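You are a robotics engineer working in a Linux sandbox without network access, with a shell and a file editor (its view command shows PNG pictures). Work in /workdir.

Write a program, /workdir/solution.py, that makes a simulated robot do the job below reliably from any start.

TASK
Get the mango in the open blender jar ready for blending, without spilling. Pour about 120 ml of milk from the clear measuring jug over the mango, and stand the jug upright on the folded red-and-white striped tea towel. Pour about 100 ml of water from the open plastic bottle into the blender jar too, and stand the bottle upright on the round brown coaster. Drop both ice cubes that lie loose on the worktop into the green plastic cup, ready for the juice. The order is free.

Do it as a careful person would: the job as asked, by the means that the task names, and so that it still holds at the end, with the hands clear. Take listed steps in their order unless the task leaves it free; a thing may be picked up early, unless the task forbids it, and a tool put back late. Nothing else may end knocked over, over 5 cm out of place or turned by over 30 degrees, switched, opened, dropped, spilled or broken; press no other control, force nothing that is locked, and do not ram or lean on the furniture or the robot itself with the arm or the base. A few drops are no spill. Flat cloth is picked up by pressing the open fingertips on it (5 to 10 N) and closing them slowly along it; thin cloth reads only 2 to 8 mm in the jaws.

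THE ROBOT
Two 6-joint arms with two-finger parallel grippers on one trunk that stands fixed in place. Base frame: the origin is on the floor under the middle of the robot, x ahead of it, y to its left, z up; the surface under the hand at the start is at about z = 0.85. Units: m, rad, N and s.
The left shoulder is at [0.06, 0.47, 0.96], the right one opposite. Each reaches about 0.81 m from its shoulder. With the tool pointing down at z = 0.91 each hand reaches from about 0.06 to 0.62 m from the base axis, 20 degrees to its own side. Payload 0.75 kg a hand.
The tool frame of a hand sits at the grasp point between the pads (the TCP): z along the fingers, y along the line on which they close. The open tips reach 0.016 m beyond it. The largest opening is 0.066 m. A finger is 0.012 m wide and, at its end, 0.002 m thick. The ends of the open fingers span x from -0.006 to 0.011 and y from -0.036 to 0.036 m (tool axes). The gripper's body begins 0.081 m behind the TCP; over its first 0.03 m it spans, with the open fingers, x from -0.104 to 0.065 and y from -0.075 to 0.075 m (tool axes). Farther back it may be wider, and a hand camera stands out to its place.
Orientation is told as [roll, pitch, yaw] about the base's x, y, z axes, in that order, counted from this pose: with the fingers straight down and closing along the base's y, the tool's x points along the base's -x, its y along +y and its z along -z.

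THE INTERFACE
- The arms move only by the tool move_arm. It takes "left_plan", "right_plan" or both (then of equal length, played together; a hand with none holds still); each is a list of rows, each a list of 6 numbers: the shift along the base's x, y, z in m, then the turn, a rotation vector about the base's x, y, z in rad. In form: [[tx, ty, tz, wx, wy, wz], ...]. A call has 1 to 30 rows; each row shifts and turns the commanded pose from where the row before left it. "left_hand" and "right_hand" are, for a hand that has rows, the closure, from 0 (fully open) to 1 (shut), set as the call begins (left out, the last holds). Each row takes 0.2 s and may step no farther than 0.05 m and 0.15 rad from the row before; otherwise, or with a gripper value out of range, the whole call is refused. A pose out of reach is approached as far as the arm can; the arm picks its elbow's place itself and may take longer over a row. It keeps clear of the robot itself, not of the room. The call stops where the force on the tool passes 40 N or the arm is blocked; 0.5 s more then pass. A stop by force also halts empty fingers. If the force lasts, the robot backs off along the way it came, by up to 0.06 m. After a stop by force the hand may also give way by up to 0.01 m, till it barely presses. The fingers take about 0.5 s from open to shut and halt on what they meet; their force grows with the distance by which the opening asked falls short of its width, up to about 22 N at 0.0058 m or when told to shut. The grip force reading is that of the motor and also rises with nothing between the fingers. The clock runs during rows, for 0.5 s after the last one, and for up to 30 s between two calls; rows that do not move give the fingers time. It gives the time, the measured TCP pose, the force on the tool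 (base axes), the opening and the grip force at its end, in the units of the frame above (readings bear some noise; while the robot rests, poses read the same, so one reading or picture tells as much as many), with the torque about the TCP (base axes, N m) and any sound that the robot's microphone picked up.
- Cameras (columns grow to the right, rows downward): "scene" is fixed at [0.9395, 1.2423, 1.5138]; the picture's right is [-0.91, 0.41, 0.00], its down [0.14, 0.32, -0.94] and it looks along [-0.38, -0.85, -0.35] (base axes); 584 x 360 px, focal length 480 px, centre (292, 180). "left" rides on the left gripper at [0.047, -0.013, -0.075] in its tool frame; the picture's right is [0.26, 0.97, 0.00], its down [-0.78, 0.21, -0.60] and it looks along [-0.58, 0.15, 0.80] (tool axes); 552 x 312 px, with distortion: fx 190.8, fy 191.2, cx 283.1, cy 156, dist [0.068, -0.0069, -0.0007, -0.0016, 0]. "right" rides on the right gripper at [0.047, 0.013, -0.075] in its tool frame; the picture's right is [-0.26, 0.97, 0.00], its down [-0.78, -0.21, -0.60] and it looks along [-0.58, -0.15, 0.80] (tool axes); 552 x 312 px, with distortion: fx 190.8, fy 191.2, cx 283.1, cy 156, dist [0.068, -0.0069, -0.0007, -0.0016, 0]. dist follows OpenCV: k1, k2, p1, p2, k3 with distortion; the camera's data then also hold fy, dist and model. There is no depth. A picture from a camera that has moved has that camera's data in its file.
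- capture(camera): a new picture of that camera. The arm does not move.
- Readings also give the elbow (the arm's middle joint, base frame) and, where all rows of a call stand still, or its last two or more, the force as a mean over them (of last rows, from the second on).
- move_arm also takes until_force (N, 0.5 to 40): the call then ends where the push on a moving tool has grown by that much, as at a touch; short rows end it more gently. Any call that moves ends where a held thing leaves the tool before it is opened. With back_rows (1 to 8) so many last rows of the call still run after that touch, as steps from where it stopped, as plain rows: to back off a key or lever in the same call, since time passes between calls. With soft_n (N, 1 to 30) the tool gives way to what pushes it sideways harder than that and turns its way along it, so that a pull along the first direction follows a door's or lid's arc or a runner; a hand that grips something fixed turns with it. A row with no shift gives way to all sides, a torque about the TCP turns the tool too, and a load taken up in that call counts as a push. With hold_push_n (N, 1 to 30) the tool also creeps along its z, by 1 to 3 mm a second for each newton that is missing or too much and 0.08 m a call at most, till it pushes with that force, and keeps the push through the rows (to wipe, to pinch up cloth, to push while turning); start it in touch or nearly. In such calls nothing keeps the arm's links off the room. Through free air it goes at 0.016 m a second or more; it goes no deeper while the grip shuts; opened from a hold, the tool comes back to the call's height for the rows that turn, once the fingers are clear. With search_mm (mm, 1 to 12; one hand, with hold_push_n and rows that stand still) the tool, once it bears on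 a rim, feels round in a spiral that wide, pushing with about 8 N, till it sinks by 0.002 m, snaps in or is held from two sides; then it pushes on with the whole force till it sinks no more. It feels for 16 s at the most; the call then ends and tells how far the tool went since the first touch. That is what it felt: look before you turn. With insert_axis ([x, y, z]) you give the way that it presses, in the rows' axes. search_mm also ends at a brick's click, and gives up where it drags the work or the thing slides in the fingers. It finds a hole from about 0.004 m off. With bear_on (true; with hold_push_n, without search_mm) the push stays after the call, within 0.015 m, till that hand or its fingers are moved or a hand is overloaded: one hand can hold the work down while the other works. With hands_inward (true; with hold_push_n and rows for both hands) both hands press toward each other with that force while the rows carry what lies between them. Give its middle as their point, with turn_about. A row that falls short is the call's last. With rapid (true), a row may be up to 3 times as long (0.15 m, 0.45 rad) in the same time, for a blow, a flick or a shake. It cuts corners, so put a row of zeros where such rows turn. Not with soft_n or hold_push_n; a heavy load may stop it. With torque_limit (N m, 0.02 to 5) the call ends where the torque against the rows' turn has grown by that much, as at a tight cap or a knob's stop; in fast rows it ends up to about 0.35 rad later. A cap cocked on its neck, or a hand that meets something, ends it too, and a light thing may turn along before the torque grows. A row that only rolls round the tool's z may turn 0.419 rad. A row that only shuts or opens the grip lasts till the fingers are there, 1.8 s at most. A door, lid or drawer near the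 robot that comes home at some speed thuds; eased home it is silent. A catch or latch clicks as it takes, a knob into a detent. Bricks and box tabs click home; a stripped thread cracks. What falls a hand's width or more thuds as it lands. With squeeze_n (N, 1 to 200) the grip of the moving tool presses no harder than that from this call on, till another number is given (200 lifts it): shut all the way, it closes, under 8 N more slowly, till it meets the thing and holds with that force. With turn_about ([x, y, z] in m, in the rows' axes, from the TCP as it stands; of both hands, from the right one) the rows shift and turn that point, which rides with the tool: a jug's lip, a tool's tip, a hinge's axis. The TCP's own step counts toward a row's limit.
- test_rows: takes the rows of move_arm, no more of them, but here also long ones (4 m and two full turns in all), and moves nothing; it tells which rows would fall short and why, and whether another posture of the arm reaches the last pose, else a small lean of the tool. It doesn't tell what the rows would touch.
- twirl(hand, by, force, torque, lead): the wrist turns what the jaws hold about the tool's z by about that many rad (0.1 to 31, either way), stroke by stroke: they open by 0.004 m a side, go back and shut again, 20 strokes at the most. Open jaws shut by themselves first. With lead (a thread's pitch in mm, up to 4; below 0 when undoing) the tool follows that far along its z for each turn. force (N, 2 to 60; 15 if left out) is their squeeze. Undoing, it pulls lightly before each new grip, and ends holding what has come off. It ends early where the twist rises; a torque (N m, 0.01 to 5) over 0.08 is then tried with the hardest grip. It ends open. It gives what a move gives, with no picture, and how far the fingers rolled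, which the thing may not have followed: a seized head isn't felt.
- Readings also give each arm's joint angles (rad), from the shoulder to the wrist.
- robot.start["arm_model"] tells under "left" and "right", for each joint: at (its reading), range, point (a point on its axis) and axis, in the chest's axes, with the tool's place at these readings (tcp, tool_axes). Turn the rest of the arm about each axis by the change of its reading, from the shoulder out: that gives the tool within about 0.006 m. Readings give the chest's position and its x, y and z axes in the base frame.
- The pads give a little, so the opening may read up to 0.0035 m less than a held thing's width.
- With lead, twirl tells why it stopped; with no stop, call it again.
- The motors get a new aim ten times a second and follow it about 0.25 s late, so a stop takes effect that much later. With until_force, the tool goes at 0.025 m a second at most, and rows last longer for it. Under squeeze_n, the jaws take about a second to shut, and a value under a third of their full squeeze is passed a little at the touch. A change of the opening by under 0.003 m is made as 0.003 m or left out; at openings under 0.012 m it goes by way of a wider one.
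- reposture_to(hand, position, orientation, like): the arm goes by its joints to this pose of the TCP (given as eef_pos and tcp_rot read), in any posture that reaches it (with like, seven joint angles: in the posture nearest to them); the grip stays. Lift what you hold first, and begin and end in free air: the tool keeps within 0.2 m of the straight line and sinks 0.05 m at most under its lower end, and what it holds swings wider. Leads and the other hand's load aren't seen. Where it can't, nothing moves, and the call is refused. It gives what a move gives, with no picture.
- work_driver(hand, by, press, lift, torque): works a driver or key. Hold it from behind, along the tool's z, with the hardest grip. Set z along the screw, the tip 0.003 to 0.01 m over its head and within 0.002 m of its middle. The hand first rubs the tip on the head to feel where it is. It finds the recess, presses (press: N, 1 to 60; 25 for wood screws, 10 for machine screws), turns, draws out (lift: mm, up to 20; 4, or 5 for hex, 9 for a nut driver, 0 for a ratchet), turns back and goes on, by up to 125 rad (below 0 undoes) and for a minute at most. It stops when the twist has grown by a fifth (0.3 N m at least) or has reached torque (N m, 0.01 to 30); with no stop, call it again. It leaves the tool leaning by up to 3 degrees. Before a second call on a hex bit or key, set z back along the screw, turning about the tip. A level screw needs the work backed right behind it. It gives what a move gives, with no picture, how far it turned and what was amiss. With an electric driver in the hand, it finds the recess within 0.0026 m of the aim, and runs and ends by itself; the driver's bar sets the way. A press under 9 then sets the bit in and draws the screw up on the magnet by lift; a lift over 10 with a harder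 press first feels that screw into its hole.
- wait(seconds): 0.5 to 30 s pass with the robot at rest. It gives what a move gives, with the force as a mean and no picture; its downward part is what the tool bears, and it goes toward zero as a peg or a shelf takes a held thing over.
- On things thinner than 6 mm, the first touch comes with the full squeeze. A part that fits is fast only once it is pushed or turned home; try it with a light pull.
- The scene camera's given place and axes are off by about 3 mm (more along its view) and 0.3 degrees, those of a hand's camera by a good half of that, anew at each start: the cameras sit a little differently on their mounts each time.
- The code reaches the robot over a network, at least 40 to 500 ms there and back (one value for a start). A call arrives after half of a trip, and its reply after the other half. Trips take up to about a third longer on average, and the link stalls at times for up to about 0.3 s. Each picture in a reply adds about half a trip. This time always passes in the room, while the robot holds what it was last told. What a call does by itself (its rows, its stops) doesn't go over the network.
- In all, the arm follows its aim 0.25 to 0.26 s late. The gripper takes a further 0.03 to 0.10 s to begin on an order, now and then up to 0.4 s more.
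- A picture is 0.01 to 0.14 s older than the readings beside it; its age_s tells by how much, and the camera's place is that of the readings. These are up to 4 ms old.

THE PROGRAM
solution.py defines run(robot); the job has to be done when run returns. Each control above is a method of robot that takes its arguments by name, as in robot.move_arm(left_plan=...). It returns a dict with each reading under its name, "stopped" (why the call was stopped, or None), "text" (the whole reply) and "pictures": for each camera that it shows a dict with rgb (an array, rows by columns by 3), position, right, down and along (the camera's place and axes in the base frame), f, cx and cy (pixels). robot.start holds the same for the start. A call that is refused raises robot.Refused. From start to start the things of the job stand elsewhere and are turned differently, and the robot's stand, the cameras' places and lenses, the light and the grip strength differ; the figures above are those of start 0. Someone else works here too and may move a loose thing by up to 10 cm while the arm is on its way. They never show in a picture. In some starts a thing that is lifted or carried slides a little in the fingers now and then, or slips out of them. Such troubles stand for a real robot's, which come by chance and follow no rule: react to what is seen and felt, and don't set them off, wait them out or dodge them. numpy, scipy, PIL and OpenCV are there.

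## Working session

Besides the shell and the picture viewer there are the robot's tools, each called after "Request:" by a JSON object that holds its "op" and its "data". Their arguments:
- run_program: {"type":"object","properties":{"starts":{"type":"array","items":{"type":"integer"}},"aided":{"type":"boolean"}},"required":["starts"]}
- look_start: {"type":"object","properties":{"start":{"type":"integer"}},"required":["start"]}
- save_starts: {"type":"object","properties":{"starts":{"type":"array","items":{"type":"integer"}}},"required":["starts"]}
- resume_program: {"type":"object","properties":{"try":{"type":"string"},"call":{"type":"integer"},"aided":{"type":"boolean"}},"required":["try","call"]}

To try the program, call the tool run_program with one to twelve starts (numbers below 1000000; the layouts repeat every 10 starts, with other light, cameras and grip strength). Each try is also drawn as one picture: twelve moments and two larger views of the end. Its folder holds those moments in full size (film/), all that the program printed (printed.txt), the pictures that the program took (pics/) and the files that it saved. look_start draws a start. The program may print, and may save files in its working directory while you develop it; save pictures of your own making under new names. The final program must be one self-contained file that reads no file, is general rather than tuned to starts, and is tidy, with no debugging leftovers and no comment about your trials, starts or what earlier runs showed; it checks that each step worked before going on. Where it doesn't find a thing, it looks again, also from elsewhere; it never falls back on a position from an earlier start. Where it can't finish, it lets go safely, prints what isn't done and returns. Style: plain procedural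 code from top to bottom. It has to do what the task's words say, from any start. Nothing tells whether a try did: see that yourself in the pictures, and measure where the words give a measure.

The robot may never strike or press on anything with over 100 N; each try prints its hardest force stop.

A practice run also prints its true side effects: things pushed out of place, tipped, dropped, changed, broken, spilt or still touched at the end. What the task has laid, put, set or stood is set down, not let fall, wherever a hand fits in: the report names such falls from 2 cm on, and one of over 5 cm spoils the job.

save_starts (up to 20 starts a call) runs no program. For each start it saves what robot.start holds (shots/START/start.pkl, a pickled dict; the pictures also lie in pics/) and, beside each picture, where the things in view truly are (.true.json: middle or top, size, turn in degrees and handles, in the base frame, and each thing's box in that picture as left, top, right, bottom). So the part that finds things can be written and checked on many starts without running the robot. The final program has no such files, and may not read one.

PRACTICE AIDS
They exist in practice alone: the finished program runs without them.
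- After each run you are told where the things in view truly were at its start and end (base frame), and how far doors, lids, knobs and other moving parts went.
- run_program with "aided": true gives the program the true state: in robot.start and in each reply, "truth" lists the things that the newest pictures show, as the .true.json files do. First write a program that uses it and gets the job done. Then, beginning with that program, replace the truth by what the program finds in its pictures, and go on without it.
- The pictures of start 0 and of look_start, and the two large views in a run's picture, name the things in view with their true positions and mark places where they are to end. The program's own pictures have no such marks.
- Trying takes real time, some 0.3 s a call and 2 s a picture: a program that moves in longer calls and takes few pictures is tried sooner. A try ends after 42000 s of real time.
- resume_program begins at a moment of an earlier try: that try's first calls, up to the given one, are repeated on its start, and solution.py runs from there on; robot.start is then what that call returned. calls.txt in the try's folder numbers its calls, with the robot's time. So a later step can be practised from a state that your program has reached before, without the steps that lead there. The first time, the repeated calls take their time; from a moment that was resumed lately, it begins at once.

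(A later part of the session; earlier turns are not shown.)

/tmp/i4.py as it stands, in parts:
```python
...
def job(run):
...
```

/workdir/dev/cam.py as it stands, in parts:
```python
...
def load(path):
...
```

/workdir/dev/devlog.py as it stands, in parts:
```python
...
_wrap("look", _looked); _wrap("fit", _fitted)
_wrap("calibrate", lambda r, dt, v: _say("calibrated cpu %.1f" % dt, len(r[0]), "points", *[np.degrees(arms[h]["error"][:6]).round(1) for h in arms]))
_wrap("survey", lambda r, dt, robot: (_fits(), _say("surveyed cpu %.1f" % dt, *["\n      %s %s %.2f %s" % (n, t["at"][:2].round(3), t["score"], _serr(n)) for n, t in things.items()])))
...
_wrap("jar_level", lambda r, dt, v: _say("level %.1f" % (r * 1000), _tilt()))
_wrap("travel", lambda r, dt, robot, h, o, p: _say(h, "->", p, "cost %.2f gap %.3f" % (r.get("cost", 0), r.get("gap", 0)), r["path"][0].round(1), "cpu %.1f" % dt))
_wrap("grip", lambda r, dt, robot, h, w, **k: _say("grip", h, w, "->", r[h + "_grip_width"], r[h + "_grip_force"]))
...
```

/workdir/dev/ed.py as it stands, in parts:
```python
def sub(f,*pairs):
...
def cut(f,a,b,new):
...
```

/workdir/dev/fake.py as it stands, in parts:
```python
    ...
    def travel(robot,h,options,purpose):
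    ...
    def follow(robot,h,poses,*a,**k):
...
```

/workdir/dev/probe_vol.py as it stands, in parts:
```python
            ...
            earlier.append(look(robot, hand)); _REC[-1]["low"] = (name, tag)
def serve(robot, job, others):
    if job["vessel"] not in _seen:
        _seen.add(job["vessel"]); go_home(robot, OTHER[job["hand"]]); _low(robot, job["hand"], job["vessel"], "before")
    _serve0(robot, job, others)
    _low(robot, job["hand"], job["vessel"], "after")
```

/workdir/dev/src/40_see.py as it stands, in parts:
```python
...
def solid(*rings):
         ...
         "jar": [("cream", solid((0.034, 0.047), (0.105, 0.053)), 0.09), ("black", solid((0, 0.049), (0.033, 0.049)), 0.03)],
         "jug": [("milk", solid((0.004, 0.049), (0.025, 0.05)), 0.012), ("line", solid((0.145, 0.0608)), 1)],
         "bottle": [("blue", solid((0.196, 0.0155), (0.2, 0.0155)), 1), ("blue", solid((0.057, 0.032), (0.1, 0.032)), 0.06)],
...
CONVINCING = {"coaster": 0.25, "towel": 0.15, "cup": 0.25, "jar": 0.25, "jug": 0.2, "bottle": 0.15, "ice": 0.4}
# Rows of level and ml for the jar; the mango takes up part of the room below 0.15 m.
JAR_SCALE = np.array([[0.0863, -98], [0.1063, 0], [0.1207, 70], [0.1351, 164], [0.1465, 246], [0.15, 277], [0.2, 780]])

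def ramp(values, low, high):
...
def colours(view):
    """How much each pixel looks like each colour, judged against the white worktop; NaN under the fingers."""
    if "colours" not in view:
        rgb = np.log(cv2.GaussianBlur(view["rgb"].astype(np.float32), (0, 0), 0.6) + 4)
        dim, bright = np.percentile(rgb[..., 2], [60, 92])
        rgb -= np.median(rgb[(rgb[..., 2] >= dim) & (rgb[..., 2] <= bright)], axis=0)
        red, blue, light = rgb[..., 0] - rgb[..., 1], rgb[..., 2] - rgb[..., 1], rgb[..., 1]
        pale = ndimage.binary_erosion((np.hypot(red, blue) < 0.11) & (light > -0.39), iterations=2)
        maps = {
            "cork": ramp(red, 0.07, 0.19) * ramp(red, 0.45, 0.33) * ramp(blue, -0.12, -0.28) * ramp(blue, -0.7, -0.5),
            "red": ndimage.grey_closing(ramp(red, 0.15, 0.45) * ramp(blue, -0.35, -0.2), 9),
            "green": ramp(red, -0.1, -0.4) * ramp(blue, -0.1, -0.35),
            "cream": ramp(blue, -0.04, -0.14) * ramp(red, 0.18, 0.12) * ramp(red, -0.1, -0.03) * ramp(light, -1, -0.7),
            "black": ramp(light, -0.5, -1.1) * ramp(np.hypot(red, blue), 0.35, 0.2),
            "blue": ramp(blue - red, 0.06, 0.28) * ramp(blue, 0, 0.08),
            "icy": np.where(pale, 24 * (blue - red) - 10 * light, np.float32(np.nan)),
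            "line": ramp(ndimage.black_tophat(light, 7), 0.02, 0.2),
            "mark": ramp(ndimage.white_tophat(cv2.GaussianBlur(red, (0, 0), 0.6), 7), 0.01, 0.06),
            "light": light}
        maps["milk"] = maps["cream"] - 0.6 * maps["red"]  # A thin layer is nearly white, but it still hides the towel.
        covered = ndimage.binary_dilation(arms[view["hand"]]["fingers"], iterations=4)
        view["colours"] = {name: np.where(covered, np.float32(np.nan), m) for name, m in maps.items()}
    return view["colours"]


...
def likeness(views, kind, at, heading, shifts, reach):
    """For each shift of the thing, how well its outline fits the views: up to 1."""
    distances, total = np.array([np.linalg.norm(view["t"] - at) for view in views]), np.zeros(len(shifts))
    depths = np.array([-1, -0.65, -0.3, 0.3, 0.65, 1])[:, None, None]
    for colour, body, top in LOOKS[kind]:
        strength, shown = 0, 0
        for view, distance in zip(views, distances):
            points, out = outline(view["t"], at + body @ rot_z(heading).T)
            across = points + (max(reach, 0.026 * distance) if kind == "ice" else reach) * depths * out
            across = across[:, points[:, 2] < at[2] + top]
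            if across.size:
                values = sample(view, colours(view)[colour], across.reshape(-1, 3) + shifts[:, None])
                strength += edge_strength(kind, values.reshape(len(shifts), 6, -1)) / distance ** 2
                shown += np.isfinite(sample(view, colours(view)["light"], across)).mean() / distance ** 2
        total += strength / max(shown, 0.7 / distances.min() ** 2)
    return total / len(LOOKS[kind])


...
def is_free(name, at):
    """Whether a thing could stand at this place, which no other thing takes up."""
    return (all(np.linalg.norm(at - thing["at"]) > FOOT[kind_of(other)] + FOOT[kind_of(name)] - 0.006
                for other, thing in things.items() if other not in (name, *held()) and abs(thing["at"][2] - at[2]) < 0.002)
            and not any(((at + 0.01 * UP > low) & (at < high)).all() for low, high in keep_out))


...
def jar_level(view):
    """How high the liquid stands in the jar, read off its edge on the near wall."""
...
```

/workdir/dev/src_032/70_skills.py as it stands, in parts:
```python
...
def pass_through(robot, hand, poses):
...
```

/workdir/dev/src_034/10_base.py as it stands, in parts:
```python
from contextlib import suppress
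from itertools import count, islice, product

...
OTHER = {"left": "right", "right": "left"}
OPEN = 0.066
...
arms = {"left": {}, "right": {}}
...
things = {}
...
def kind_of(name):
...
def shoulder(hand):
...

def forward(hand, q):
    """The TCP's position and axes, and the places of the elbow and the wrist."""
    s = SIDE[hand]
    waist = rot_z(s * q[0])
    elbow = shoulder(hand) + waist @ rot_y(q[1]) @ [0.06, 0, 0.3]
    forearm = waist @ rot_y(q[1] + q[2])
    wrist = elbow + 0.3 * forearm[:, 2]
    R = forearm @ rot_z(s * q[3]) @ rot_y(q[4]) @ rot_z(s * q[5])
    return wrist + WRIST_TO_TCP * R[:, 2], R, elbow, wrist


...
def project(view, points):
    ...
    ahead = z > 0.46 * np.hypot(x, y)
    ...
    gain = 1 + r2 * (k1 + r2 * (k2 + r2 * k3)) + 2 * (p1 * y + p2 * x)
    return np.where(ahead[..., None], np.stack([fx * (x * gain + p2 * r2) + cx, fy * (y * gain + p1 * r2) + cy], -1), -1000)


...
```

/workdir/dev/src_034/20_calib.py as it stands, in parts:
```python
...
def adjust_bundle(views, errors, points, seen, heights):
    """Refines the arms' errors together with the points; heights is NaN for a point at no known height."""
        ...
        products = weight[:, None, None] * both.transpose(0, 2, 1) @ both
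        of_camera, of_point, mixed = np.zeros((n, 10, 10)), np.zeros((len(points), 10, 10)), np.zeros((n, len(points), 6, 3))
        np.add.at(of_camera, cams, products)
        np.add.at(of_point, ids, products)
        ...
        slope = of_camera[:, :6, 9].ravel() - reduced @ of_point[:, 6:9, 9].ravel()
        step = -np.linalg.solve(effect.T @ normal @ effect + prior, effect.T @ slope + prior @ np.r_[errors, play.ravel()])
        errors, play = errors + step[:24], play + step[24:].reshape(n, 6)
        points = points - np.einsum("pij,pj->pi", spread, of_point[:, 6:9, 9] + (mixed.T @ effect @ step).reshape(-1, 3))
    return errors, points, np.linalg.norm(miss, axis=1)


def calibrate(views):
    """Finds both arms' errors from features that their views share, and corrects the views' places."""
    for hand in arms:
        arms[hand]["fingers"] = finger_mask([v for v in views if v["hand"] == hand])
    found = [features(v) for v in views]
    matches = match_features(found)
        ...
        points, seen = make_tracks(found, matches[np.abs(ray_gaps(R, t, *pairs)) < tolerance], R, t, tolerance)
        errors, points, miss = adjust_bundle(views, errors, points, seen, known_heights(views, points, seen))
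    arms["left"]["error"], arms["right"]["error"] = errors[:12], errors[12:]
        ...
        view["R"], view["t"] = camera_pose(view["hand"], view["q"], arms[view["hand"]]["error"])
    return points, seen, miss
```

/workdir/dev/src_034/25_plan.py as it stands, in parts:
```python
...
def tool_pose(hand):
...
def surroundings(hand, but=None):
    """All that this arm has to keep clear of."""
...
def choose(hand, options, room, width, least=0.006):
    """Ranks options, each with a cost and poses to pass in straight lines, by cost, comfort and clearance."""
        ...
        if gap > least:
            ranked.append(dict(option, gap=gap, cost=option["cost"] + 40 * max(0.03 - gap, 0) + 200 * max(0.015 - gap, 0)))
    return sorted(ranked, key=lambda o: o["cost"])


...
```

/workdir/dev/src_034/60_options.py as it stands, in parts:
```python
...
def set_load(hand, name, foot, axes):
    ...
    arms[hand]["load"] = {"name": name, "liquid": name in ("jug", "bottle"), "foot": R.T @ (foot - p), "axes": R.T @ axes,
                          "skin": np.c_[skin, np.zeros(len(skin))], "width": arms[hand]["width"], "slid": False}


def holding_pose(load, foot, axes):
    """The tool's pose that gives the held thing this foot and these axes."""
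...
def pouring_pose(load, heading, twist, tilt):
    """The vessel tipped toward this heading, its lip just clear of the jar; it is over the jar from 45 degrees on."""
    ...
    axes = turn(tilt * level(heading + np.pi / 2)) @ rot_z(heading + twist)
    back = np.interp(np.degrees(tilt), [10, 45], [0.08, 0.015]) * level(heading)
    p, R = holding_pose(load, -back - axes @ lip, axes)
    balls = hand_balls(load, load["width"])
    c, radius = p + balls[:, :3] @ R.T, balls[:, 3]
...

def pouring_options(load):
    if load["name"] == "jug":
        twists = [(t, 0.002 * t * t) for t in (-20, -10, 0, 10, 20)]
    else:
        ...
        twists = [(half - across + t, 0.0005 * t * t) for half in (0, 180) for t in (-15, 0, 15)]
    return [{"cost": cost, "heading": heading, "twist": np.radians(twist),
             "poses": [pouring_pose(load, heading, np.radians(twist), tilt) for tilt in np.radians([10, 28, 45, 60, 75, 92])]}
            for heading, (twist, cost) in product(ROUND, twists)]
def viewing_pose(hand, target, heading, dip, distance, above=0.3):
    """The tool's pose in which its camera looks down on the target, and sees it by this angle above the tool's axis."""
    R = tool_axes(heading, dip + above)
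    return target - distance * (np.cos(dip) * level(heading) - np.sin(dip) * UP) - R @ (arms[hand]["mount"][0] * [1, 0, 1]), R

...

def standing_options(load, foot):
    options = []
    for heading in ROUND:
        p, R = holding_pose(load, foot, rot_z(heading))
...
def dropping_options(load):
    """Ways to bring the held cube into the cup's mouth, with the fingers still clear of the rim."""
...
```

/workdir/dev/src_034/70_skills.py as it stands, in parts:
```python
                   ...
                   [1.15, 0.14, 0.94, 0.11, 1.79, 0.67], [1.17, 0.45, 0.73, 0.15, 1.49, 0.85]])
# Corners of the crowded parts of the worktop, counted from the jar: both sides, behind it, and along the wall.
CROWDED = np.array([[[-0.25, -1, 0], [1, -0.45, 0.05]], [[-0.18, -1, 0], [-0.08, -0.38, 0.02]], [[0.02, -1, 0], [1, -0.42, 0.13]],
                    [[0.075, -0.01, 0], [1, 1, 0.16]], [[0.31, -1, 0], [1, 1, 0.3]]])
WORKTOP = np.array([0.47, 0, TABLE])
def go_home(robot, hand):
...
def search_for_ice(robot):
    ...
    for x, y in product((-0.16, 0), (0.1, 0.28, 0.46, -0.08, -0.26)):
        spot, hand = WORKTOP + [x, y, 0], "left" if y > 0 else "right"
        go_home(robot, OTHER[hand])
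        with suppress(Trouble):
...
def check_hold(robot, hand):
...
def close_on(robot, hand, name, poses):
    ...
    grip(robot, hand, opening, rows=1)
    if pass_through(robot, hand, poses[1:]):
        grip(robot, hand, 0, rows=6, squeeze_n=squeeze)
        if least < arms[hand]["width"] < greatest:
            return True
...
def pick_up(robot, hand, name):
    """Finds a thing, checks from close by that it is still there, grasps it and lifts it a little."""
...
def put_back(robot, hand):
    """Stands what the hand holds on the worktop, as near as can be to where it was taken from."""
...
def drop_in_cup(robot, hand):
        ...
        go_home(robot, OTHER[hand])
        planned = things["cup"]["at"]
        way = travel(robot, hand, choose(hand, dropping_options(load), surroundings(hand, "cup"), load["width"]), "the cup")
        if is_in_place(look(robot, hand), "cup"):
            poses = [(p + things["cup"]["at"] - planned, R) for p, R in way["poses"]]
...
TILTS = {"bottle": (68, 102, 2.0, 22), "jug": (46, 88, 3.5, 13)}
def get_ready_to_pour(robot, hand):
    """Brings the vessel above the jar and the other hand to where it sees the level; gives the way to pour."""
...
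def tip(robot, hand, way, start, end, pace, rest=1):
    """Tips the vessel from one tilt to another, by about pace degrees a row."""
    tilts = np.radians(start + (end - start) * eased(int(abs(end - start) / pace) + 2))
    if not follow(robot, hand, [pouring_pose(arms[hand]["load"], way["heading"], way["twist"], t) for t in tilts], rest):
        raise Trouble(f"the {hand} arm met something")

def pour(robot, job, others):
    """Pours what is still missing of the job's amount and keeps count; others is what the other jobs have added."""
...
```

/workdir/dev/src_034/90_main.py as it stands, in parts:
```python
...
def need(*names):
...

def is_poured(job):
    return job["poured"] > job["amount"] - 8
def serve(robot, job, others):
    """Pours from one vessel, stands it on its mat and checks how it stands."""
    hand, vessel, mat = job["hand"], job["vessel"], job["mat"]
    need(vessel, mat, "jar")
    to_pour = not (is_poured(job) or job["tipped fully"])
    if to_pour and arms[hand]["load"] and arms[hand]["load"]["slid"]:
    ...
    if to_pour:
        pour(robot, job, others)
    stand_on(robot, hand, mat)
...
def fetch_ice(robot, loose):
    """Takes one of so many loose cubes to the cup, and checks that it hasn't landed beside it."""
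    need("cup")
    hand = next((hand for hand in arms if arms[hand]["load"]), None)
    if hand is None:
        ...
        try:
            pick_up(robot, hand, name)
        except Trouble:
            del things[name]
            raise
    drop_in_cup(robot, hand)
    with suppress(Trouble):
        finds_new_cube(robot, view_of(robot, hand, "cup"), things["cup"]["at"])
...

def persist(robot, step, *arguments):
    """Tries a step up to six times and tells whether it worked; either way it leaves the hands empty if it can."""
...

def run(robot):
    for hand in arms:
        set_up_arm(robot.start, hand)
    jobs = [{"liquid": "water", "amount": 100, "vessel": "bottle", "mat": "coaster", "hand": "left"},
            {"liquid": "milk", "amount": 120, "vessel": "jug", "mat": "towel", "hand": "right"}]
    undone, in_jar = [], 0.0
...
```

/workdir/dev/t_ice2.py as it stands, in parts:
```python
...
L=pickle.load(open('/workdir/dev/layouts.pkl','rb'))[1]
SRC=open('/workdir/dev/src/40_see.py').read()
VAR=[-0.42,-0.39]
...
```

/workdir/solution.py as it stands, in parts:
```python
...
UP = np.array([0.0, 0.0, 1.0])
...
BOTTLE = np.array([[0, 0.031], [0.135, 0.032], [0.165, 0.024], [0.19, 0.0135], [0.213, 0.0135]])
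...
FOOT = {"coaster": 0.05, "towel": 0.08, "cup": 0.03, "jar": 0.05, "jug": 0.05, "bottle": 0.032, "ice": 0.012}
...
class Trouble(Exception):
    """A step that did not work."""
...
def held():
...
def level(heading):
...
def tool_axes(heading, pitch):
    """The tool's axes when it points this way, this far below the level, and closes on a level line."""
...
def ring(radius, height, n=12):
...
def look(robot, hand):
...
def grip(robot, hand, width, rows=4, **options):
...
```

```bash
cd /workdir/dev; cat > /tmp/e2.py <<'EOF'
exec(open('/workdir/dev/ed.py').read())
S='/workdir/dev/src/'
sub(S+'10_base.py',('from contextlib import suppress\n','''"""Pours water and milk over the mango in the blender jar, stands each vessel on its mat and puts the ice in the cup.

Both hands first take pictures from all sides, which give the arms' errors and the places of the things. Each thing
is looked at again just before it is used. While one hand pours, the other one reads the level in the jar.
"""
from contextlib import suppress
'''),
('''def forward(hand, q):''','''def nearer_hand(at):
    return min(arms, key=lambda hand: np.linalg.norm(at - shoulder(hand)))


def forward(hand, q):'''),
('''    return np.where(ahead[..., None], np.stack([fx * (x * gain + p2 * r2) + cx, fy * (y * gain + p1 * r2) + cy], -1), -1000)''',
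'''    pixels = np.stack([fx * (x * gain + p2 * r2) + cx, fy * (y * gain + p1 * r2) + cy], -1)
    return np.where(ahead[..., None], pixels, -1000)'''))
sub(S+'20_calib.py',
('''        of_camera, of_point, mixed = np.zeros((n, 10, 10)), np.zeros((len(points), 10, 10)), np.zeros((n, len(points), 6, 3))
''','''        of_camera, of_point = np.zeros((n, 10, 10)), np.zeros((len(points), 10, 10))
        mixed = np.zeros((n, len(points), 6, 3))
'''),
('''        step = -np.linalg.solve(effect.T @ normal @ effect + prior, effect.T @ slope + prior @ np.r_[errors, play.ravel()])
''','''        step = -np.linalg.solve(effect.T @ normal @ effect + prior,
                                effect.T @ slope + prior @ np.r_[errors, play.ravel()])
'''),
('''        points = points - np.einsum("pij,pj->pi", spread, of_point[:, 6:9, 9] + (mixed.T @ effect @ step).reshape(-1, 3))
    return errors, points, np.linalg.norm(miss, axis=1)
''','''        point_slope = of_point[:, 6:9, 9] + (mixed.T @ effect @ step).reshape(-1, 3)
        points = points - np.einsum("pij,pj->pi", spread, point_slope)
    return errors
'''),
('errors, points, miss = adjust_bundle(','errors = adjust_bundle('),
('''    return points, seen, miss
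''',''))
sub(S+'25_plan.py',
('''            ranked.append(dict(option, gap=gap, cost=option["cost"] + 40 * max(0.03 - gap, 0) + 200 * max(0.015 - gap, 0)))''',
'''            ranked.append(dict(option, cost=option["cost"] + 40 * max(0.03 - gap, 0) + 200 * max(0.015 - gap, 0)))'''))
sub(S+'40_see.py',('light > -0.39','light > -0.4'),
('''# Rows of level and ml for the jar; the mango takes up part of the room below 0.15 m.
JAR_SCALE = np.array([[0.0863, -98], [0.1063, 0], [0.1207, 70], [0.1351, 164], [0.1465, 246], [0.15, 277], [0.2, 780]])''',
'''# Rows of level and added ml for the jar; the mango takes up part of the room below 0.16 m.
JAR_SCALE = np.array([[0.092, -94], [0.112, 0], [0.1265, 68], [0.141, 152], [0.15, 211], [0.16, 287], [0.2, 690]])'''),
('how well its outline fits the views: up to 1.','how well its outline fits the views; a perfect fit gives about 1.'))
cut(S+'70_skills.py','def pour(robot',None,'''def read_jar(robot, hand, bias):
    """The ml on the jar's scale, as this hand sees them from a place where levels look too high by the bias."""
    return float(np.interp(jar_level(look(robot, hand)) - bias, *JAR_SCALE.T))


def pour(robot, hand, job, others):
    """Pours what is still missing of the job's amount and keeps count; others is what the other jobs have added."""
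    watcher, way = OTHER[hand], get_ready_to_pour(robot, hand)
    tilt, steepest, longest, ml_per_degree = TILTS[job["vessel"]]
    height = jar_level(look(robot, watcher))
    bias = np.clip(height - np.interp(others + job["poured"], *JAR_SCALE.T[::-1]), -0.006, 0.006)
    zero = np.interp(height - bias, *JAR_SCALE.T) - job["poured"]
    now = 10
    try:
        while job["poured"] < job["amount"] - 6 and tilt < steepest:
            tip(robot, hand, way, now, tilt, 2.2)
            now, then = tilt, 0.0
            check_hold(robot, hand)
            while tilt < steepest:
                before, job["poured"] = job["poured"], read_jar(robot, watcher, bias) - zero
                rate, then = max(job["poured"] - before, 0) / (arms[hand]["time"] - then), arms[hand]["time"]
                if job["poured"] + 1.8 * rate > job["amount"]:
                    break
                tilt += np.clip(0.55 * (job["amount"] + 8 - job["poured"] - 4 * rate) / ml_per_degree, 0, longest)
                tip(robot, hand, way, now, tilt, 0.7, rest=3)
                now = tilt
            tip(robot, hand, way, now, tilt - 9, 3, rest=8)
            now = tilt - 9
            job["poured"] = read_jar(robot, watcher, bias) - zero
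    finally:
        if arms[hand]["load"]:
            tip(robot, hand, way, now, 10, 2.5)
    job["poured"] = read_jar(robot, watcher, bias) - zero
    job["tipped fully"] = tilt >= steepest

''')
sub(S+'70_skills.py',('''        spot, hand = WORKTOP + [x, y, 0], "left" if y > 0 else "right"
''','''        spot = WORKTOP + [x, y, 0]
        hand = nearer_hand(spot)
'''),
('''# Corners of the crowded parts of the worktop, counted from the jar: both sides, behind it, and along the wall.
CROWDED = np.array([[[-0.25, -1, 0], [1, -0.45, 0.05]], [[-0.18, -1, 0], [-0.08, -0.38, 0.02]], [[0.02, -1, 0], [1, -0.42, 0.13]],
                    [[0.075, -0.01, 0], [1, 1, 0.16]], [[0.31, -1, 0], [1, 1, 0.3]]])''',
'''# Corners of boxes, counted from the jar, that are left to the other kitchen things: on the right and at the back.
CROWDED = np.array([[[-0.25, -1, 0], [1, -0.45, 0.05]],
                    [[-0.18, -1, 0], [-0.08, -0.38, 0.02]],
                    [[0.02, -1, 0], [1, -0.42, 0.13]],
                    [[0.075, -0.01, 0], [1, 1, 0.16]],
                    [[0.31, -1, 0], [1, 1, 0.3]]])'''))
sub(S+'90_main.py',
('''def is_poured(job):''','''def free_hands(robot, but=None):
    """Puts down what the hands still hold, except a thing of this kind, and opens them."""
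    for hand, arm in arms.items():
        if arm["load"] and kind_of(arm["load"]["name"]) != but:
            put_back(robot, hand)
        elif not arm["load"] and arm["width"] < OPEN - 0.003:
            grip(robot, hand, OPEN)


def is_poured(job):'''),
('''    hand, vessel, mat = job["hand"], job["vessel"], job["mat"]
    need(vessel, mat, "jar")
''','''    vessel, mat = job["vessel"], job["mat"]
    free_hands(robot, but=vessel)
    need(vessel, mat, "jar")
    hand = nearer_hand((things[vessel]["at"] + things[mat]["at"]) / 2)
'''),
('pour(robot, job, others)','pour(robot, hand, job, others)'),
('''    need("cup")
''','''    free_hands(robot, but="ice")
    need("cup")
'''),
(''', "hand": "left"}''','}'),(''', "hand": "right"}''','}'),
('''    for hand in arms:
        persist(robot, go_home, hand)
''','''    if not persist(robot, withdraw):
        undone.append("taking the hands clear")
'''))
cut(S+'90_main.py','def persist','def run(','''def withdraw(robot):
    free_hands(robot)
    for hand in sorted(arms, key=lambda hand: -tool_pose(hand)[0][2]):
        go_home(robot, hand)


def persist(robot, step, *arguments):
    """Tries a step up to six times and tells whether it worked."""
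    for _ in range(6):
        try:
            step(robot, *arguments)
            return True
        except (Trouble, robot.Refused) as trouble:
            print(f"Trouble: {trouble}.")
    return False


''')
sub('/workdir/dev/devlog.py',(''' len(r[0]), "points",''',''),('''"cost %.2f gap %.3f" % (r.get("cost", 0), r.get("gap", 0))''','''"cost %.2f" % r.get("cost", 0)'''))
EOF
python3 /tmp/e2.py; cat > mk.sh <<'EOF'
#!/bin/bash
# mk.sh [extra.py] : dev program = src parts + logging ; mk.sh final : the parts alone
cd /workdir/dev
python3 -c "
import glob
open('../solution.py','w').write('\n\n\n'.join(open(f).read().strip('\n') for f in sorted(glob.glob('src/*.py')))+'\n')"
if [ "$1" != final ]; then cat $1 devlog.py >> ../solution.py; fi
python3 -m py_compile ../solution.py
EOF
./mk.sh final; awk 'length>120{print FILENAME":"FNR": "length": "$0}' src/*.py; python3 -m pyflakes ../solution.py; python3 -m pycodestyle --max-line-length=120 ../solution.py | head
```

```text
src/25_plan.py:14: 121:          "jug": [[0, 0.06, 0.146, 0.06], [0.058, 0.014, 0.146, 0], [-0.075, 0.014, 0.136, 0], [-0.094, 0.014, 0.136, 0]],
src/40_see.py:15: 125:          "jar": [("cream", solid((0.034, 0.047), (0.105, 0.053)), 0.09), ("black", solid((0, 0.049), (0.033, 0.049)), 0.03)],
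src/40_see.py:17: 125:          "bottle": [("blue", solid((0.196, 0.0155), (0.2, 0.0155)), 1), ("blue", solid((0.057, 0.032), (0.1, 0.032)), 0.06)],
src/40_see.py:118: 133:         points = at + np.stack(np.broadcast_arrays(radius * np.cos(headings + angle), radius * np.sin(headings + angle), height), -1)
src/40_see.py:170: 123:                 for other, thing in things.items() if other not in (name, *held()) and abs(thing["at"][2] - at[2]) < 0.002)
src/60_options.py:13: 121:         return np.vstack([ring(np.interp(z, *BOTTLE.T), z, 8) for z in (0, 0.035, 0.07, 0.1, 0.135, 0.165, 0.19, 0.213)])
src/60_options.py:21: 122:     arms[hand]["load"] = {"name": name, "liquid": name in ("jug", "bottle"), "foot": R.T @ (foot - p), "axes": R.T @ axes,
src/60_options.py:44: 130:                 options.append({"cost": 0.02 * abs(pitch - 20) + 10 * (0.075 - back), "poses": [(p - back * R[:, 2], R), (p, R)]})
src/60_options.py:65: 127:     beside = np.maximum(np.linalg.norm(c[:, :2], axis=1) - radius - 0.075, 0) * np.interp(np.degrees(tilt), [10, 45], [0, 1.5])
src/60_options.py:76: 126:              "poses": [pouring_pose(load, heading, np.radians(twist), tilt) for tilt in np.radians([10, 28, 45, 60, 75, 92])]}
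src/60_options.py:83: 126:     return target - distance * (np.cos(dip) * level(heading) - np.sin(dip) * UP) - R @ (arms[hand]["mount"][0] * [1, 0, 1]), R
src/60_options.py:96: 124:             options.append({"cost": 0.012 * abs(dip - best_dip) + 4 * farther + 4 * hidden + 15 * alike, "poses": [(p, R)]})
src/70_skills.py:221: 124:         way = travel(robot, hand, choose(hand, dropping_options(load), surroundings(hand, "cup"), load["width"]), "the cup")
src/70_skills.py:266: 121:     if not follow(robot, hand, [pouring_pose(arms[hand]["load"], way["heading"], way["twist"], t) for t in tilts], rest):
python3.13: No module named pyflakes
python3.13: No module named pycodestyle
```

```bash
cd /workdir/dev; export OMP_NUM_THREADS=1 OPENBLAS_NUM_THREADS=1; cat > /tmp/e3.py <<'EOF'
exec(open('/workdir/dev/ed.py').read())
S='/workdir/dev/src/'
sub(S+'25_plan.py',('[0.058, 0.014, 0.146, 0], [-0.075','[0.058, 0.014, 0.146, 0],\n                 [-0.075'))
sub(S+'40_see.py',('0.09), ("black"','0.09),\n                 ("black"'),('0.012), ("line"','0.012),\n                 ("line"'),
('1), ("blue", solid((0.057','1),\n                    ("blue", solid((0.057'),
('''        points = at + np.stack(np.broadcast_arrays(radius * np.cos(headings + angle), radius * np.sin(headings + angle), height), -1)
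''','''        x, y = radius * np.cos(headings + angle), radius * np.sin(headings + angle)
        points = at + np.stack(np.broadcast_arrays(x, y, height), -1)
'''),
('''    return (all(np.linalg.norm(at - thing["at"]) > FOOT[kind_of(other)] + FOOT[kind_of(name)] - 0.006
                for other, thing in things.items() if other not in (name, *held()) and abs(thing["at"][2] - at[2]) < 0.002)
''','''    others = [n for n in things if n not in (name, *held()) and abs(things[n]["at"][2] - at[2]) < 0.002]
    return (all(np.linalg.norm(at - things[n]["at"]) > FOOT[kind_of(n)] + FOOT[kind_of(name)] - 0.006 for n in others)
'''))
sub(S+'60_options.py',
('''        return np.vstack([ring(np.interp(z, *BOTTLE.T), z, 8) for z in (0, 0.035, 0.07, 0.1, 0.135, 0.165, 0.19, 0.213)])''',
'''        return np.vstack([ring(np.interp(z, *BOTTLE.T), z, 8) for z in (0.035, 0.07, 0.1, *BOTTLE[:, 0])])'''),
('''"foot": R.T @ (foot - p), "axes": R.T @ axes,
                          "skin": np.c_[skin, np.zeros(len(skin))], "width": arms[hand]["width"], "slid": False}''',
'''"width": arms[hand]["width"],
                          "foot": R.T @ (foot - p), "axes": R.T @ axes, "skin": np.c_[skin, np.zeros(len(skin))],
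                          "slid": False}'''),
('''                options.append({"cost": 0.02 * abs(pitch - 20) + 10 * (0.075 - back), "poses": [(p - back * R[:, 2], R), (p, R)]})''',
'''                options.append({"cost": 0.02 * abs(pitch - 20) + 10 * (0.075 - back),
                                "poses": [(p - back * R[:, 2], R), (p, R)]})'''),
('''    back = np.interp(np.degrees(tilt), [10, 45], [0.08, 0.015]) * level(heading)
    p, R = holding_pose(load, -back - axes @ lip, axes)
''','''    over = ramp(np.degrees(tilt), 10, 45)
    p, R = holding_pose(load, (0.065 * over - 0.08) * level(heading) - axes @ lip, axes)
'''),
(''' * np.interp(np.degrees(tilt), [10, 45], [0, 1.5])''',''' * 1.5 * over'''),
('''    return [{"cost": cost, "heading": heading, "twist": np.radians(twist),
             "poses": [pouring_pose(load, heading, np.radians(twist), tilt) for tilt in np.radians([10, 28, 45, 60, 75, 92])]}''',
'''    tilts = np.radians([10, 28, 45, 60, 75, 92])
    return [{"cost": cost, "heading": heading, "twist": np.radians(twist),
             "poses": [pouring_pose(load, heading, np.radians(twist), tilt) for tilt in tilts]}'''),
('''    R = tool_axes(heading, dip + above)
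    return target - distance * (np.cos(dip) * level(heading) - np.sin(dip) * UP) - R @ (arms[hand]["mount"][0] * [1, 0, 1]), R''',
'''    eye, R = target - distance * tool_axes(heading, dip)[:, 2], tool_axes(heading, dip + above)
    return eye - R @ (arms[hand]["mount"][0] * [1, 0, 1]), R'''),
('''4 * hidden + 15 * alike, "poses": [(p, R)]})''','''4 * hidden + 15 * alike,
                            "poses": [(p, R)]})'''),
('''def pouring_options(load):
''','''def pouring_options(load):
    """Ways to tip the held vessel over the jar."""
'''),
('''def standing_options(load, foot):
''','''def standing_options(load, foot):
    """Ways to lower the held thing onto this place and to draw the hand away."""
'''))
sub(S+'70_skills.py',
('''        planned = things["cup"]["at"]
        way = travel(robot, hand, choose(hand, dropping_options(load), surroundings(hand, "cup"), load["width"]), "the cup")
''','''        options = choose(hand, dropping_options(load), surroundings(hand, "cup"), load["width"])
        planned, way = things["cup"]["at"], travel(robot, hand, options, "the cup")
'''),
('''            pass_through(robot, hand, poses[1:])
            arms[hand]["load"] = None
''','''            if not pass_through(robot, hand, poses[1:]):
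                pass_through(robot, hand, poses[-2::-1])
                raise Trouble(f"the {hand} arm met something")
            arms[hand]["load"] = None
'''),
('''    if not follow(robot, hand, [pouring_pose(arms[hand]["load"], way["heading"], way["twist"], t) for t in tilts], rest):''',
'''    poses = [pouring_pose(arms[hand]["load"], way["heading"], way["twist"], tilt) for tilt in tilts]
    if not follow(robot, hand, poses, rest):'''))
sub(S+'90_main.py',
('''    hand = nearer_hand((things[vessel]["at"] + things[mat]["at"]) / 2)''','''    hand = job.setdefault("hand", nearer_hand((things[vessel]["at"] + things[mat]["at"]) / 2))'''),
('''        try:
            pick_up(robot, hand, name)
        except Trouble:
            del things[name]
            raise
''','''        try:
            pick_up(robot, hand, name)
        finally:
            if name not in held():  # A cube that got away is searched for afresh.
                del things[name]
'''))
EOF
python3 /tmp/e3.py; ./mk.sh final; awk 'length>120{print FILENAME":"FNR": "length": "$0}' src/*.py; python3 - <<'EOF'
import ast,builtins,re
s=open('/workdir/solution.py').read();t=ast.parse(s)
names=[n.name for n in t.body if isinstance(n,(ast.FunctionDef,ast.ClassDef))]+[x.id for n in t.body if isinstance(n,ast.Assign) for x in n.targets]+[a.asname or a.name for n in t.body if isinstance(n,(ast.Import,ast.ImportFrom)) for a in n.names]
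loads=[n.id for n in ast.walk(t) if isinstance(n,ast.Name) and isinstance(n.ctx,ast.Load)]
print('unused globals',[n for n in names if n not in loads])
for f in t.body:
    if isinstance(f,ast.FunctionDef):
        st={n.id for n in ast.walk(f) if isinstance(n,ast.Name) and not isinstance(n.ctx,ast.Load)}|{a.arg for a in ast.walk(f) if isinstance(a,ast.arg)}|{h.name for h in ast.walk(f) if isinstance(h,ast.ExceptHandler)}
        ld={n.id for n in ast.walk(f) if isinstance(n,ast.Name) and isinstance(n.ctx,ast.Load)}
        u=st-ld-{'_',None};un=ld-st-set(names)-set(dir(builtins));sh=st&set(names)
        if u or un or sh: print(f.name,'unused',u,'undefined',un,'shadows',sh)
EOF
time python3 fake.py 0 10
```

```text
unused globals ['run']
0 jug [-0.17 -0.26] handle 98 hops 58 pics 62 t 10 
1 jug [-0.2  -0.31] handle 84 hops 53 pics 62 t 12 
2 jug [-0.15 -0.25] handle 158 hops 57 pics 62 t 9 
3 jug [-0.17 -0.22] handle -31 hops 56 pics 62 t 10 
4 jug [-0.17 -0.25] handle 97 hops 54 pics 62 t 11 
5 jug [-0.14 -0.26] handle -40 hops 48 pics 62 t 13 
6 jug [-0.15 -0.21] handle 173 hops 53 pics 62 t 10 
7 jug [-0.17 -0.28] handle 130 hops 56 pics 62 t 9 
8 jug [-0.18 -0.3 ] handle -9 hops 55 pics 62 t 10 
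9 jug [-0.14 -0.29] handle 124 hops 60 pics 62 t 10 
0 of 10 had trouble
real	0m55.573s
user	1m41.888s
sys	0m0.382s
```

```bash
cd /workdir/dev; ./mk.sh probe_vol.py; cp -r src src_036
```

```text
(no output)
```

Request:
{"op": "run_program", "data": {"starts": [35,36,38,31,49], "aided": true}}

```text
start 35: the program ran to its end; ended at 40 s after 34 calls; force stops 0; side effects: none; picture: runs/036_start35/film.png
truly, at the start (base frame, m): measuring jug middle [0.349, -0.271, 0.922], turned -40.0 degrees; blender jar middle [0.48, -0.024, 0.966], turned -90.0 degrees; folded tea towel middle [0.637, -0.223, 0.858], turned 90.0 degrees; water bottle middle [0.395, 0.132, 0.956], turned 179.0 degrees; coaster middle [0.383, 0.294, 0.853], turned 97.0 degrees; plastic cup middle [0.268, -0.092, 0.9], turned 55.0 degrees; ice cube middle [0.382, -0.035, 0.861], turned 164.0 degrees; tea strainer middle [0.35, -0.5, 0.874], turned -90.0 degrees; drinking glass middle [0.54, -0.47, 0.912], turned -50.0 degrees; spoon middle [0.29, 0.7, 0.859], turned -90.0 degrees; drinking glass middle [0.55, -0.6, 0.912], turned -30.0 degrees; mango middle [0.618, 0.348, 0.883], turned -28.0 degrees; mango middle [0.65, 0.427, 0.884], turned -20.0 degrees
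truly, at the end (base frame, m): measuring jug middle [0.349, -0.271, 0.922], turned -40.0 degrees; blender jar middle [0.48, -0.024, 0.966], turned -90.0 degrees; folded tea towel middle [0.637, -0.223, 0.858], turned 90.0 degrees; water bottle middle [0.395, 0.132, 0.956], turned 179.0 degrees; coaster middle [0.383, 0.294, 0.853], turned 97.0 degrees; ice cube middle [0.249, 0.07, 0.861], turned 10.0 degrees; plastic cup middle [0.268, -0.092, 0.9], turned 55.0 degrees; ice cube middle [0.382, -0.035, 0.861], turned 164.0 degrees; tea strainer middle [0.35, -0.5, 0.874], turned -90.0 degrees; drinking glass middle [0.54, -0.47, 0.912], turned -50.0 degrees; drinking glass middle [0.55, -0.6, 0.912], turned -30.0 degrees; mango middle [0.618, 0.348, 0.883], turned -28.0 degrees; mango middle [0.65, 0.427, 0.884], turned -20.0 degrees
truly, parts that move: blender speed dial turns from 0 (shut) to 120 (open) degrees: 0 at the start, 0 to 0 on the way, 0 at the end; drive coupling turns from 0 (shut) to 360 (open) degrees: -0 at the start, -0 to -0 on the way, -0 at the end; pulse button slides from 0 (shut) to 3 (open) mm: -0 at the start, -0 to -0 on the way, -0 at the end
Traceback (most recent call last):
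  File "solution.py", line 1556, in run
    try: _run(_Proxy(robot))
         ~~~~^^^^^^^^^^^^^^^
  File "solution.py", line 1433, in run
    persist(robot, serve, job, in_jar)
    ~~~~~~~^^^^^^^^^^^^^^^^^^^^^^^^^^^
  File "solution.py", line 1417, in persist
    step(robot, *arguments)
    ~~~~^^^^^^^^^^^^^^^^^^^
  File "solution.py", line 1466, in serve
    _seen.add(job["vessel"]); go_home(robot, OTHER[job["hand"]]); _low(robot, job["hand"], job["vessel"], "before")
                                                   ~~~^^^^^^^^
KeyError: 'hand'

start 36: the program ran to its end; ended at 29 s after 34 calls; force stops 0; side effects: none; picture: runs/036_start36/film.png
truly, at the start (base frame, m): measuring jug middle [0.367, -0.157, 0.922], turned 173.0 degrees; blender jar middle [0.53, 0.026, 0.966], turned -90.0 degrees; folded tea towel middle [0.689, -0.245, 0.858], turned 175.0 degrees; water bottle middle [0.359, 0.315, 0.956], turned 171.0 degrees; coaster middle [0.47, 0.32, 0.853], turned -90.0 degrees; ice cube middle [0.32, 0.214, 0.861], turned -107.0 degrees; plastic cup middle [0.341, 0.027, 0.9], turned -77.0 degrees; ice cube middle [0.405, 0.213, 0.861], turned 173.0 degrees; tea strainer middle [0.4, -0.45, 0.874], turned -90.0 degrees; drinking glass middle [0.59, -0.42, 0.912], turned -50.0 degrees; spoon middle [0.34, 0.75, 0.859], turned -90.0 degrees; drinking glass middle [0.6, -0.55, 0.912], turned -30.0 degrees
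truly, at the end (base frame, m): measuring jug middle [0.367, -0.157, 0.922], turned 173.0 degrees; blender jar middle [0.53, 0.026, 0.966], turned -90.0 degrees; folded tea towel middle [0.689, -0.245, 0.858], turned 175.0 degrees; water bottle middle [0.359, 0.315, 0.956], turned 171.0 degrees; coaster middle [0.47, 0.32, 0.853], turned -90.0 degrees; plastic cup middle [0.341, 0.027, 0.9], turned -77.0 degrees; tea strainer middle [0.4, -0.45, 0.874], turned -90.0 degrees; drinking glass middle [0.59, -0.42, 0.912], turned -50.0 degrees; drinking glass middle [0.6, -0.55, 0.912], turned -30.0 degrees
truly, parts that move: blender speed dial turns from 0 (shut) to 120 (open) degrees: 0 at the start, 0 to 0 on the way, 0 at the end; drive coupling turns from 0 (shut) to 360 (open) degrees: -0 at the start, -0 to -0 on the way, -0 at the end; pulse button slides from 0 (shut) to 3 (open) mm: -0 at the start, -0 to -0 on the way, -0 at the end
Traceback (most recent call last):
  File "solution.py", line 1556, in run
    try: _run(_Proxy(robot))
         ~~~~^^^^^^^^^^^^^^^
  File "solution.py", line 1433, in run
    persist(robot, serve, job, in_jar)
    ~~~~~~~^^^^^^^^^^^^^^^^^^^^^^^^^^^
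  File "solution.py", line 1417, in persist
    step(robot, *arguments)
    ~~~~^^^^^^^^^^^^^^^^^^^
  File "solution.py", line 1466, in serve
    _seen.add(job["vessel"]); go_home(robot, OTHER[job["hand"]]); _low(robot, job["hand"], job["vessel"], "before")
                                                   ~~~^^^^^^^^
KeyError: 'hand'

start 38: the program ran to its end; ended at 35 s after 34 calls; force stops 0; side effects: none; picture: runs/036_start38/film.png
truly, at the start (base frame, m): measuring jug middle [0.313, -0.346, 0.922], turned -9.0 degrees; blender jar middle [0.48, -0.074, 0.966], turned -90.0 degrees; folded tea towel middle [0.613, -0.318, 0.858], turned -159.0 degrees; water bottle middle [0.391, 0.158, 0.956], turned 136.0 degrees; coaster middle [0.408, 0.344, 0.853], turned -21.0 degrees; plastic cup middle [0.319, -0.079, 0.9], turned -109.0 degrees; tea strainer middle [0.35, -0.55, 0.874], turned -90.0 degrees; spoon middle [0.29, 0.65, 0.859], turned -90.0 degrees; drinking glass middle [0.54, -0.52, 0.912], turned -50.0 degrees; drinking glass middle [0.55, -0.65, 0.912], turned -30.0 degrees; mango piece middle [0.586, 0.649, 0.867], turned -60.0 degrees
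truly, at the end (base frame, m): measuring jug middle [0.313, -0.346, 0.922], turned -9.0 degrees; blender jar middle [0.48, -0.074, 0.966], turned -90.0 degrees; folded tea towel middle [0.613, -0.318, 0.858], turned -159.0 degrees; water bottle middle [0.391, 0.158, 0.956], turned 136.0 degrees; coaster middle [0.408, 0.344, 0.853], turned -21.0 degrees; ice cube middle [0.285, 0.077, 0.861], turned 59.0 degrees; plastic cup middle [0.319, -0.079, 0.9], turned -109.0 degrees; ice cube middle [0.268, 0.129, 0.861], turned 179.0 degrees; tea strainer middle [0.35, -0.55, 0.874], turned -90.0 degrees; drinking glass middle [0.54, -0.52, 0.912], turned -50.0 degrees; drinking glass middle [0.55, -0.65, 0.912], turned -30.0 degrees
truly, parts that move: blender speed dial turns from 0 (shut) to 120 (open) degrees: 0 at the start, 0 to 0 on the way, 0 at the end; pulse button slides from 0 (shut) to 3 (open) mm: -0 at the start, -0 to -0 on the way, -0 at the end; drive coupling turns from 0 (shut) to 360 (open) degrees: -0 at the start, -0 to -0 on the way, -0 at the end
Traceback (most recent call last):
  File "solution.py", line 1556, in run
    try: _run(_Proxy(robot))
         ~~~~^^^^^^^^^^^^^^^
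  File "solution.py", line 1433, in run
    persist(robot, serve, job, in_jar)
    ~~~~~~~^^^^^^^^^^^^^^^^^^^^^^^^^^^
  File "solution.py", line 1417, in persist
    step(robot, *arguments)
    ~~~~^^^^^^^^^^^^^^^^^^^
  File "solution.py", line 1466, in serve
    _seen.add(job["vessel"]); go_home(robot, OTHER[job["hand"]]); _low(robot, job["hand"], job["vessel"], "before")
                                                   ~~~^^^^^^^^
KeyError: 'hand'

start 31: the program ran to its end; ended at 35 s after 34 calls; force stops 0; side effects: none; picture: runs/036_start31/film.png
truly, at the start (base frame, m): measuring jug middle [0.281, -0.243, 0.922], turned 84.0 degrees; blender jar middle [0.48, 0.026, 0.966], turned -90.0 degrees; folded tea towel middle [0.629, -0.236, 0.858], turned -174.0 degrees; water bottle middle [0.368, 0.204, 0.956], turned -117.0 degrees; coaster middle [0.353, 0.357, 0.853], turned 163.0 degrees; plastic cup middle [0.26, 0.033, 0.9], turned -3.0 degrees; tea strainer middle [0.35, -0.45, 0.874], turned -90.0 degrees; drinking glass middle [0.54, -0.42, 0.912], turned -50.0 degrees; drinking glass middle [0.55, -0.55, 0.912], turned -30.0 degrees; spoon middle [0.29, 0.75, 0.859], turned -90.0 degrees; mango middle [0.618, 0.398, 0.883], turned -28.0 degrees; mango middle [0.65, 0.477, 0.884], turned -20.0 degrees
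truly, at the end (base frame, m): measuring jug middle [0.281, -0.243, 0.922], turned 84.0 degrees; blender jar middle [0.48, 0.026, 0.966], turned -90.0 degrees; folded tea towel middle [0.629, -0.236, 0.858], turned -174.0 degrees; water bottle middle [0.368, 0.204, 0.956], turned -117.0 degrees; coaster middle [0.353, 0.357, 0.853], turned 163.0 degrees; plastic cup middle [0.26, 0.033, 0.9], turned -3.0 degrees; ice cube middle [0.348, 0.081, 0.861], turned -110.0 degrees; tea strainer middle [0.35, -0.45, 0.874], turned -90.0 degrees; drinking glass middle [0.54, -0.42, 0.912], turned -50.0 degrees; drinking glass middle [0.55, -0.55, 0.912], turned -30.0 degrees; mango middle [0.618, 0.398, 0.883], turned -28.0 degrees; mango middle [0.65, 0.477, 0.884], turned -20.0 degrees
truly, parts that move: blender speed dial turns from 0 (shut) to 120 (open) degrees: 0 at the start, 0 to 0 on the way, 0 at the end; drive coupling turns from 0 (shut) to 360 (open) degrees: -0 at the start, -0 to -0 on the way, -0 at the end; pulse button slides from 0 (shut) to 3 (open) mm: -0 at the start, -0 to -0 on the way, -0 at the end
Traceback (most recent call last):
  File "solution.py", line 1556, in run
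    try: _run(_Proxy(robot))
         ~~~~^^^^^^^^^^^^^^^
  File "solution.py", line 1433, in run
    persist(robot, serve, job, in_jar)
    ~~~~~~~^^^^^^^^^^^^^^^^^^^^^^^^^^^
  File "solution.py", line 1417, in persist
    step(robot, *arguments)
    ~~~~^^^^^^^^^^^^^^^^^^^
  File "solution.py", line 1466, in serve
    _seen.add(job["vessel"]); go_home(robot, OTHER[job["hand"]]); _low(robot, job["hand"], job["vessel"], "before")
                                                   ~~~^^^^^^^^
KeyError: 'hand'

start 49: the program ran to its end; ended at 42 s after 34 calls; force stops 0; side effects: none; picture: runs/036_start49/film.png
truly, at the start (base frame, m): measuring jug middle [0.328, -0.222, 0.922], turned 124.0 degrees; blender jar middle [0.48, 0.026, 0.966], turned -90.0 degrees; folded tea towel middle [0.567, -0.239, 0.858], turned -94.0 degrees; water bottle middle [0.283, 0.34, 0.956], turned -97.0 degrees; coaster middle [0.417, 0.383, 0.853], turned 173.0 degrees; ice cube middle [0.348, 0.246, 0.861], turned 176.0 degrees; plastic cup middle [0.287, 0.022, 0.9], turned 137.0 degrees; ice cube middle [0.379, 0.197, 0.861], turned 45.0 degrees; tea strainer middle [0.35, -0.45, 0.874], turned -90.0 degrees; drinking glass middle [0.54, -0.42, 0.912], turned -50.0 degrees; drinking glass middle [0.55, -0.55, 0.912], turned -30.0 degrees; spoon middle [0.29, 0.75, 0.859], turned -90.0 degrees; mango middle [0.618, 0.398, 0.883], turned -28.0 degrees; mango middle [0.65, 0.477, 0.884], turned -20.0 degrees
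truly, at the end (base frame, m): measuring jug middle [0.328, -0.222, 0.922], turned 124.0 degrees; blender jar middle [0.48, 0.026, 0.966], turned -90.0 degrees; folded tea towel middle [0.567, -0.239, 0.858], turned -94.0 degrees; water bottle middle [0.283, 0.34, 0.956], turned -97.0 degrees; coaster middle [0.417, 0.383, 0.853], turned 173.0 degrees; plastic cup middle [0.287, 0.022, 0.9], turned 137.0 degrees; tea strainer middle [0.35, -0.45, 0.874], turned -90.0 degrees; drinking glass middle [0.54, -0.42, 0.912], turned -50.0 degrees; drinking glass middle [0.55, -0.55, 0.912], turned -30.0 degrees; mango middle [0.618, 0.398, 0.883], turned -28.0 degrees
truly, parts that move: blender speed dial turns from 0 (shut) to 120 (open) degrees: 0 at the start, 0 to 0 on the way, 0 at the end; drive coupling turns from 0 (shut) to 360 (open) degrees: -0 at the start, -0 to -0 on the way, -0 at the end; pulse button slides from 0 (shut) to 3 (open) mm: -0 at the start, -0 to -0 on the way, -0 at the end
Traceback (most recent call last):
  File "solution.py", line 1556, in run
    try: _run(_Proxy(robot))
         ~~~~^^^^^^^^^^^^^^^
  File "solution.py", line 1433, in run
    persist(robot, serve, job, in_jar)
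    ~~~~~~~^^^^^^^^^^^^^^^^^^^^^^^^^^^
  File "solution.py", line 1417, in persist
    step(robot, *arguments)
    ~~~~^^^^^^^^^^^^^^^^^^^
  File "solution.py", line 1466, in serve
    _seen.add(job["vessel"]); go_home(robot, OTHER[job["hand"]]); _low(robot, job["hand"], job["vessel"], "before")
                                                   ~~~^^^^^^^^
KeyError: 'hand'
```

```bash
cd /workdir/dev; sed -i 's/^def serve(robot, job, others):/def serve(robot, job, others):\n    job.setdefault("hand", nearer_hand(things[job["vessel"]]["at"]))/' probe_vol.py; tail -8 probe_vol.py; ./mk.sh probe_vol.py
```

```text
            travel(robot, hand, choose(hand, options, surroundings(hand), OPEN, 0.02), "LOW " + name + " " + tag)
            earlier.append(look(robot, hand)); _REC[-1]["low"] = (name, tag)
def serve(robot, job, others):
    job.setdefault("hand", nearer_hand(things[job["vessel"]]["at"]))
    if job["vessel"] not in _seen:
        _seen.add(job["vessel"]); go_home(robot, OTHER[job["hand"]]); _low(robot, job["hand"], job["vessel"], "before")
    _serve0(robot, job, others)
    _low(robot, job["hand"], job["vessel"], "after")
```

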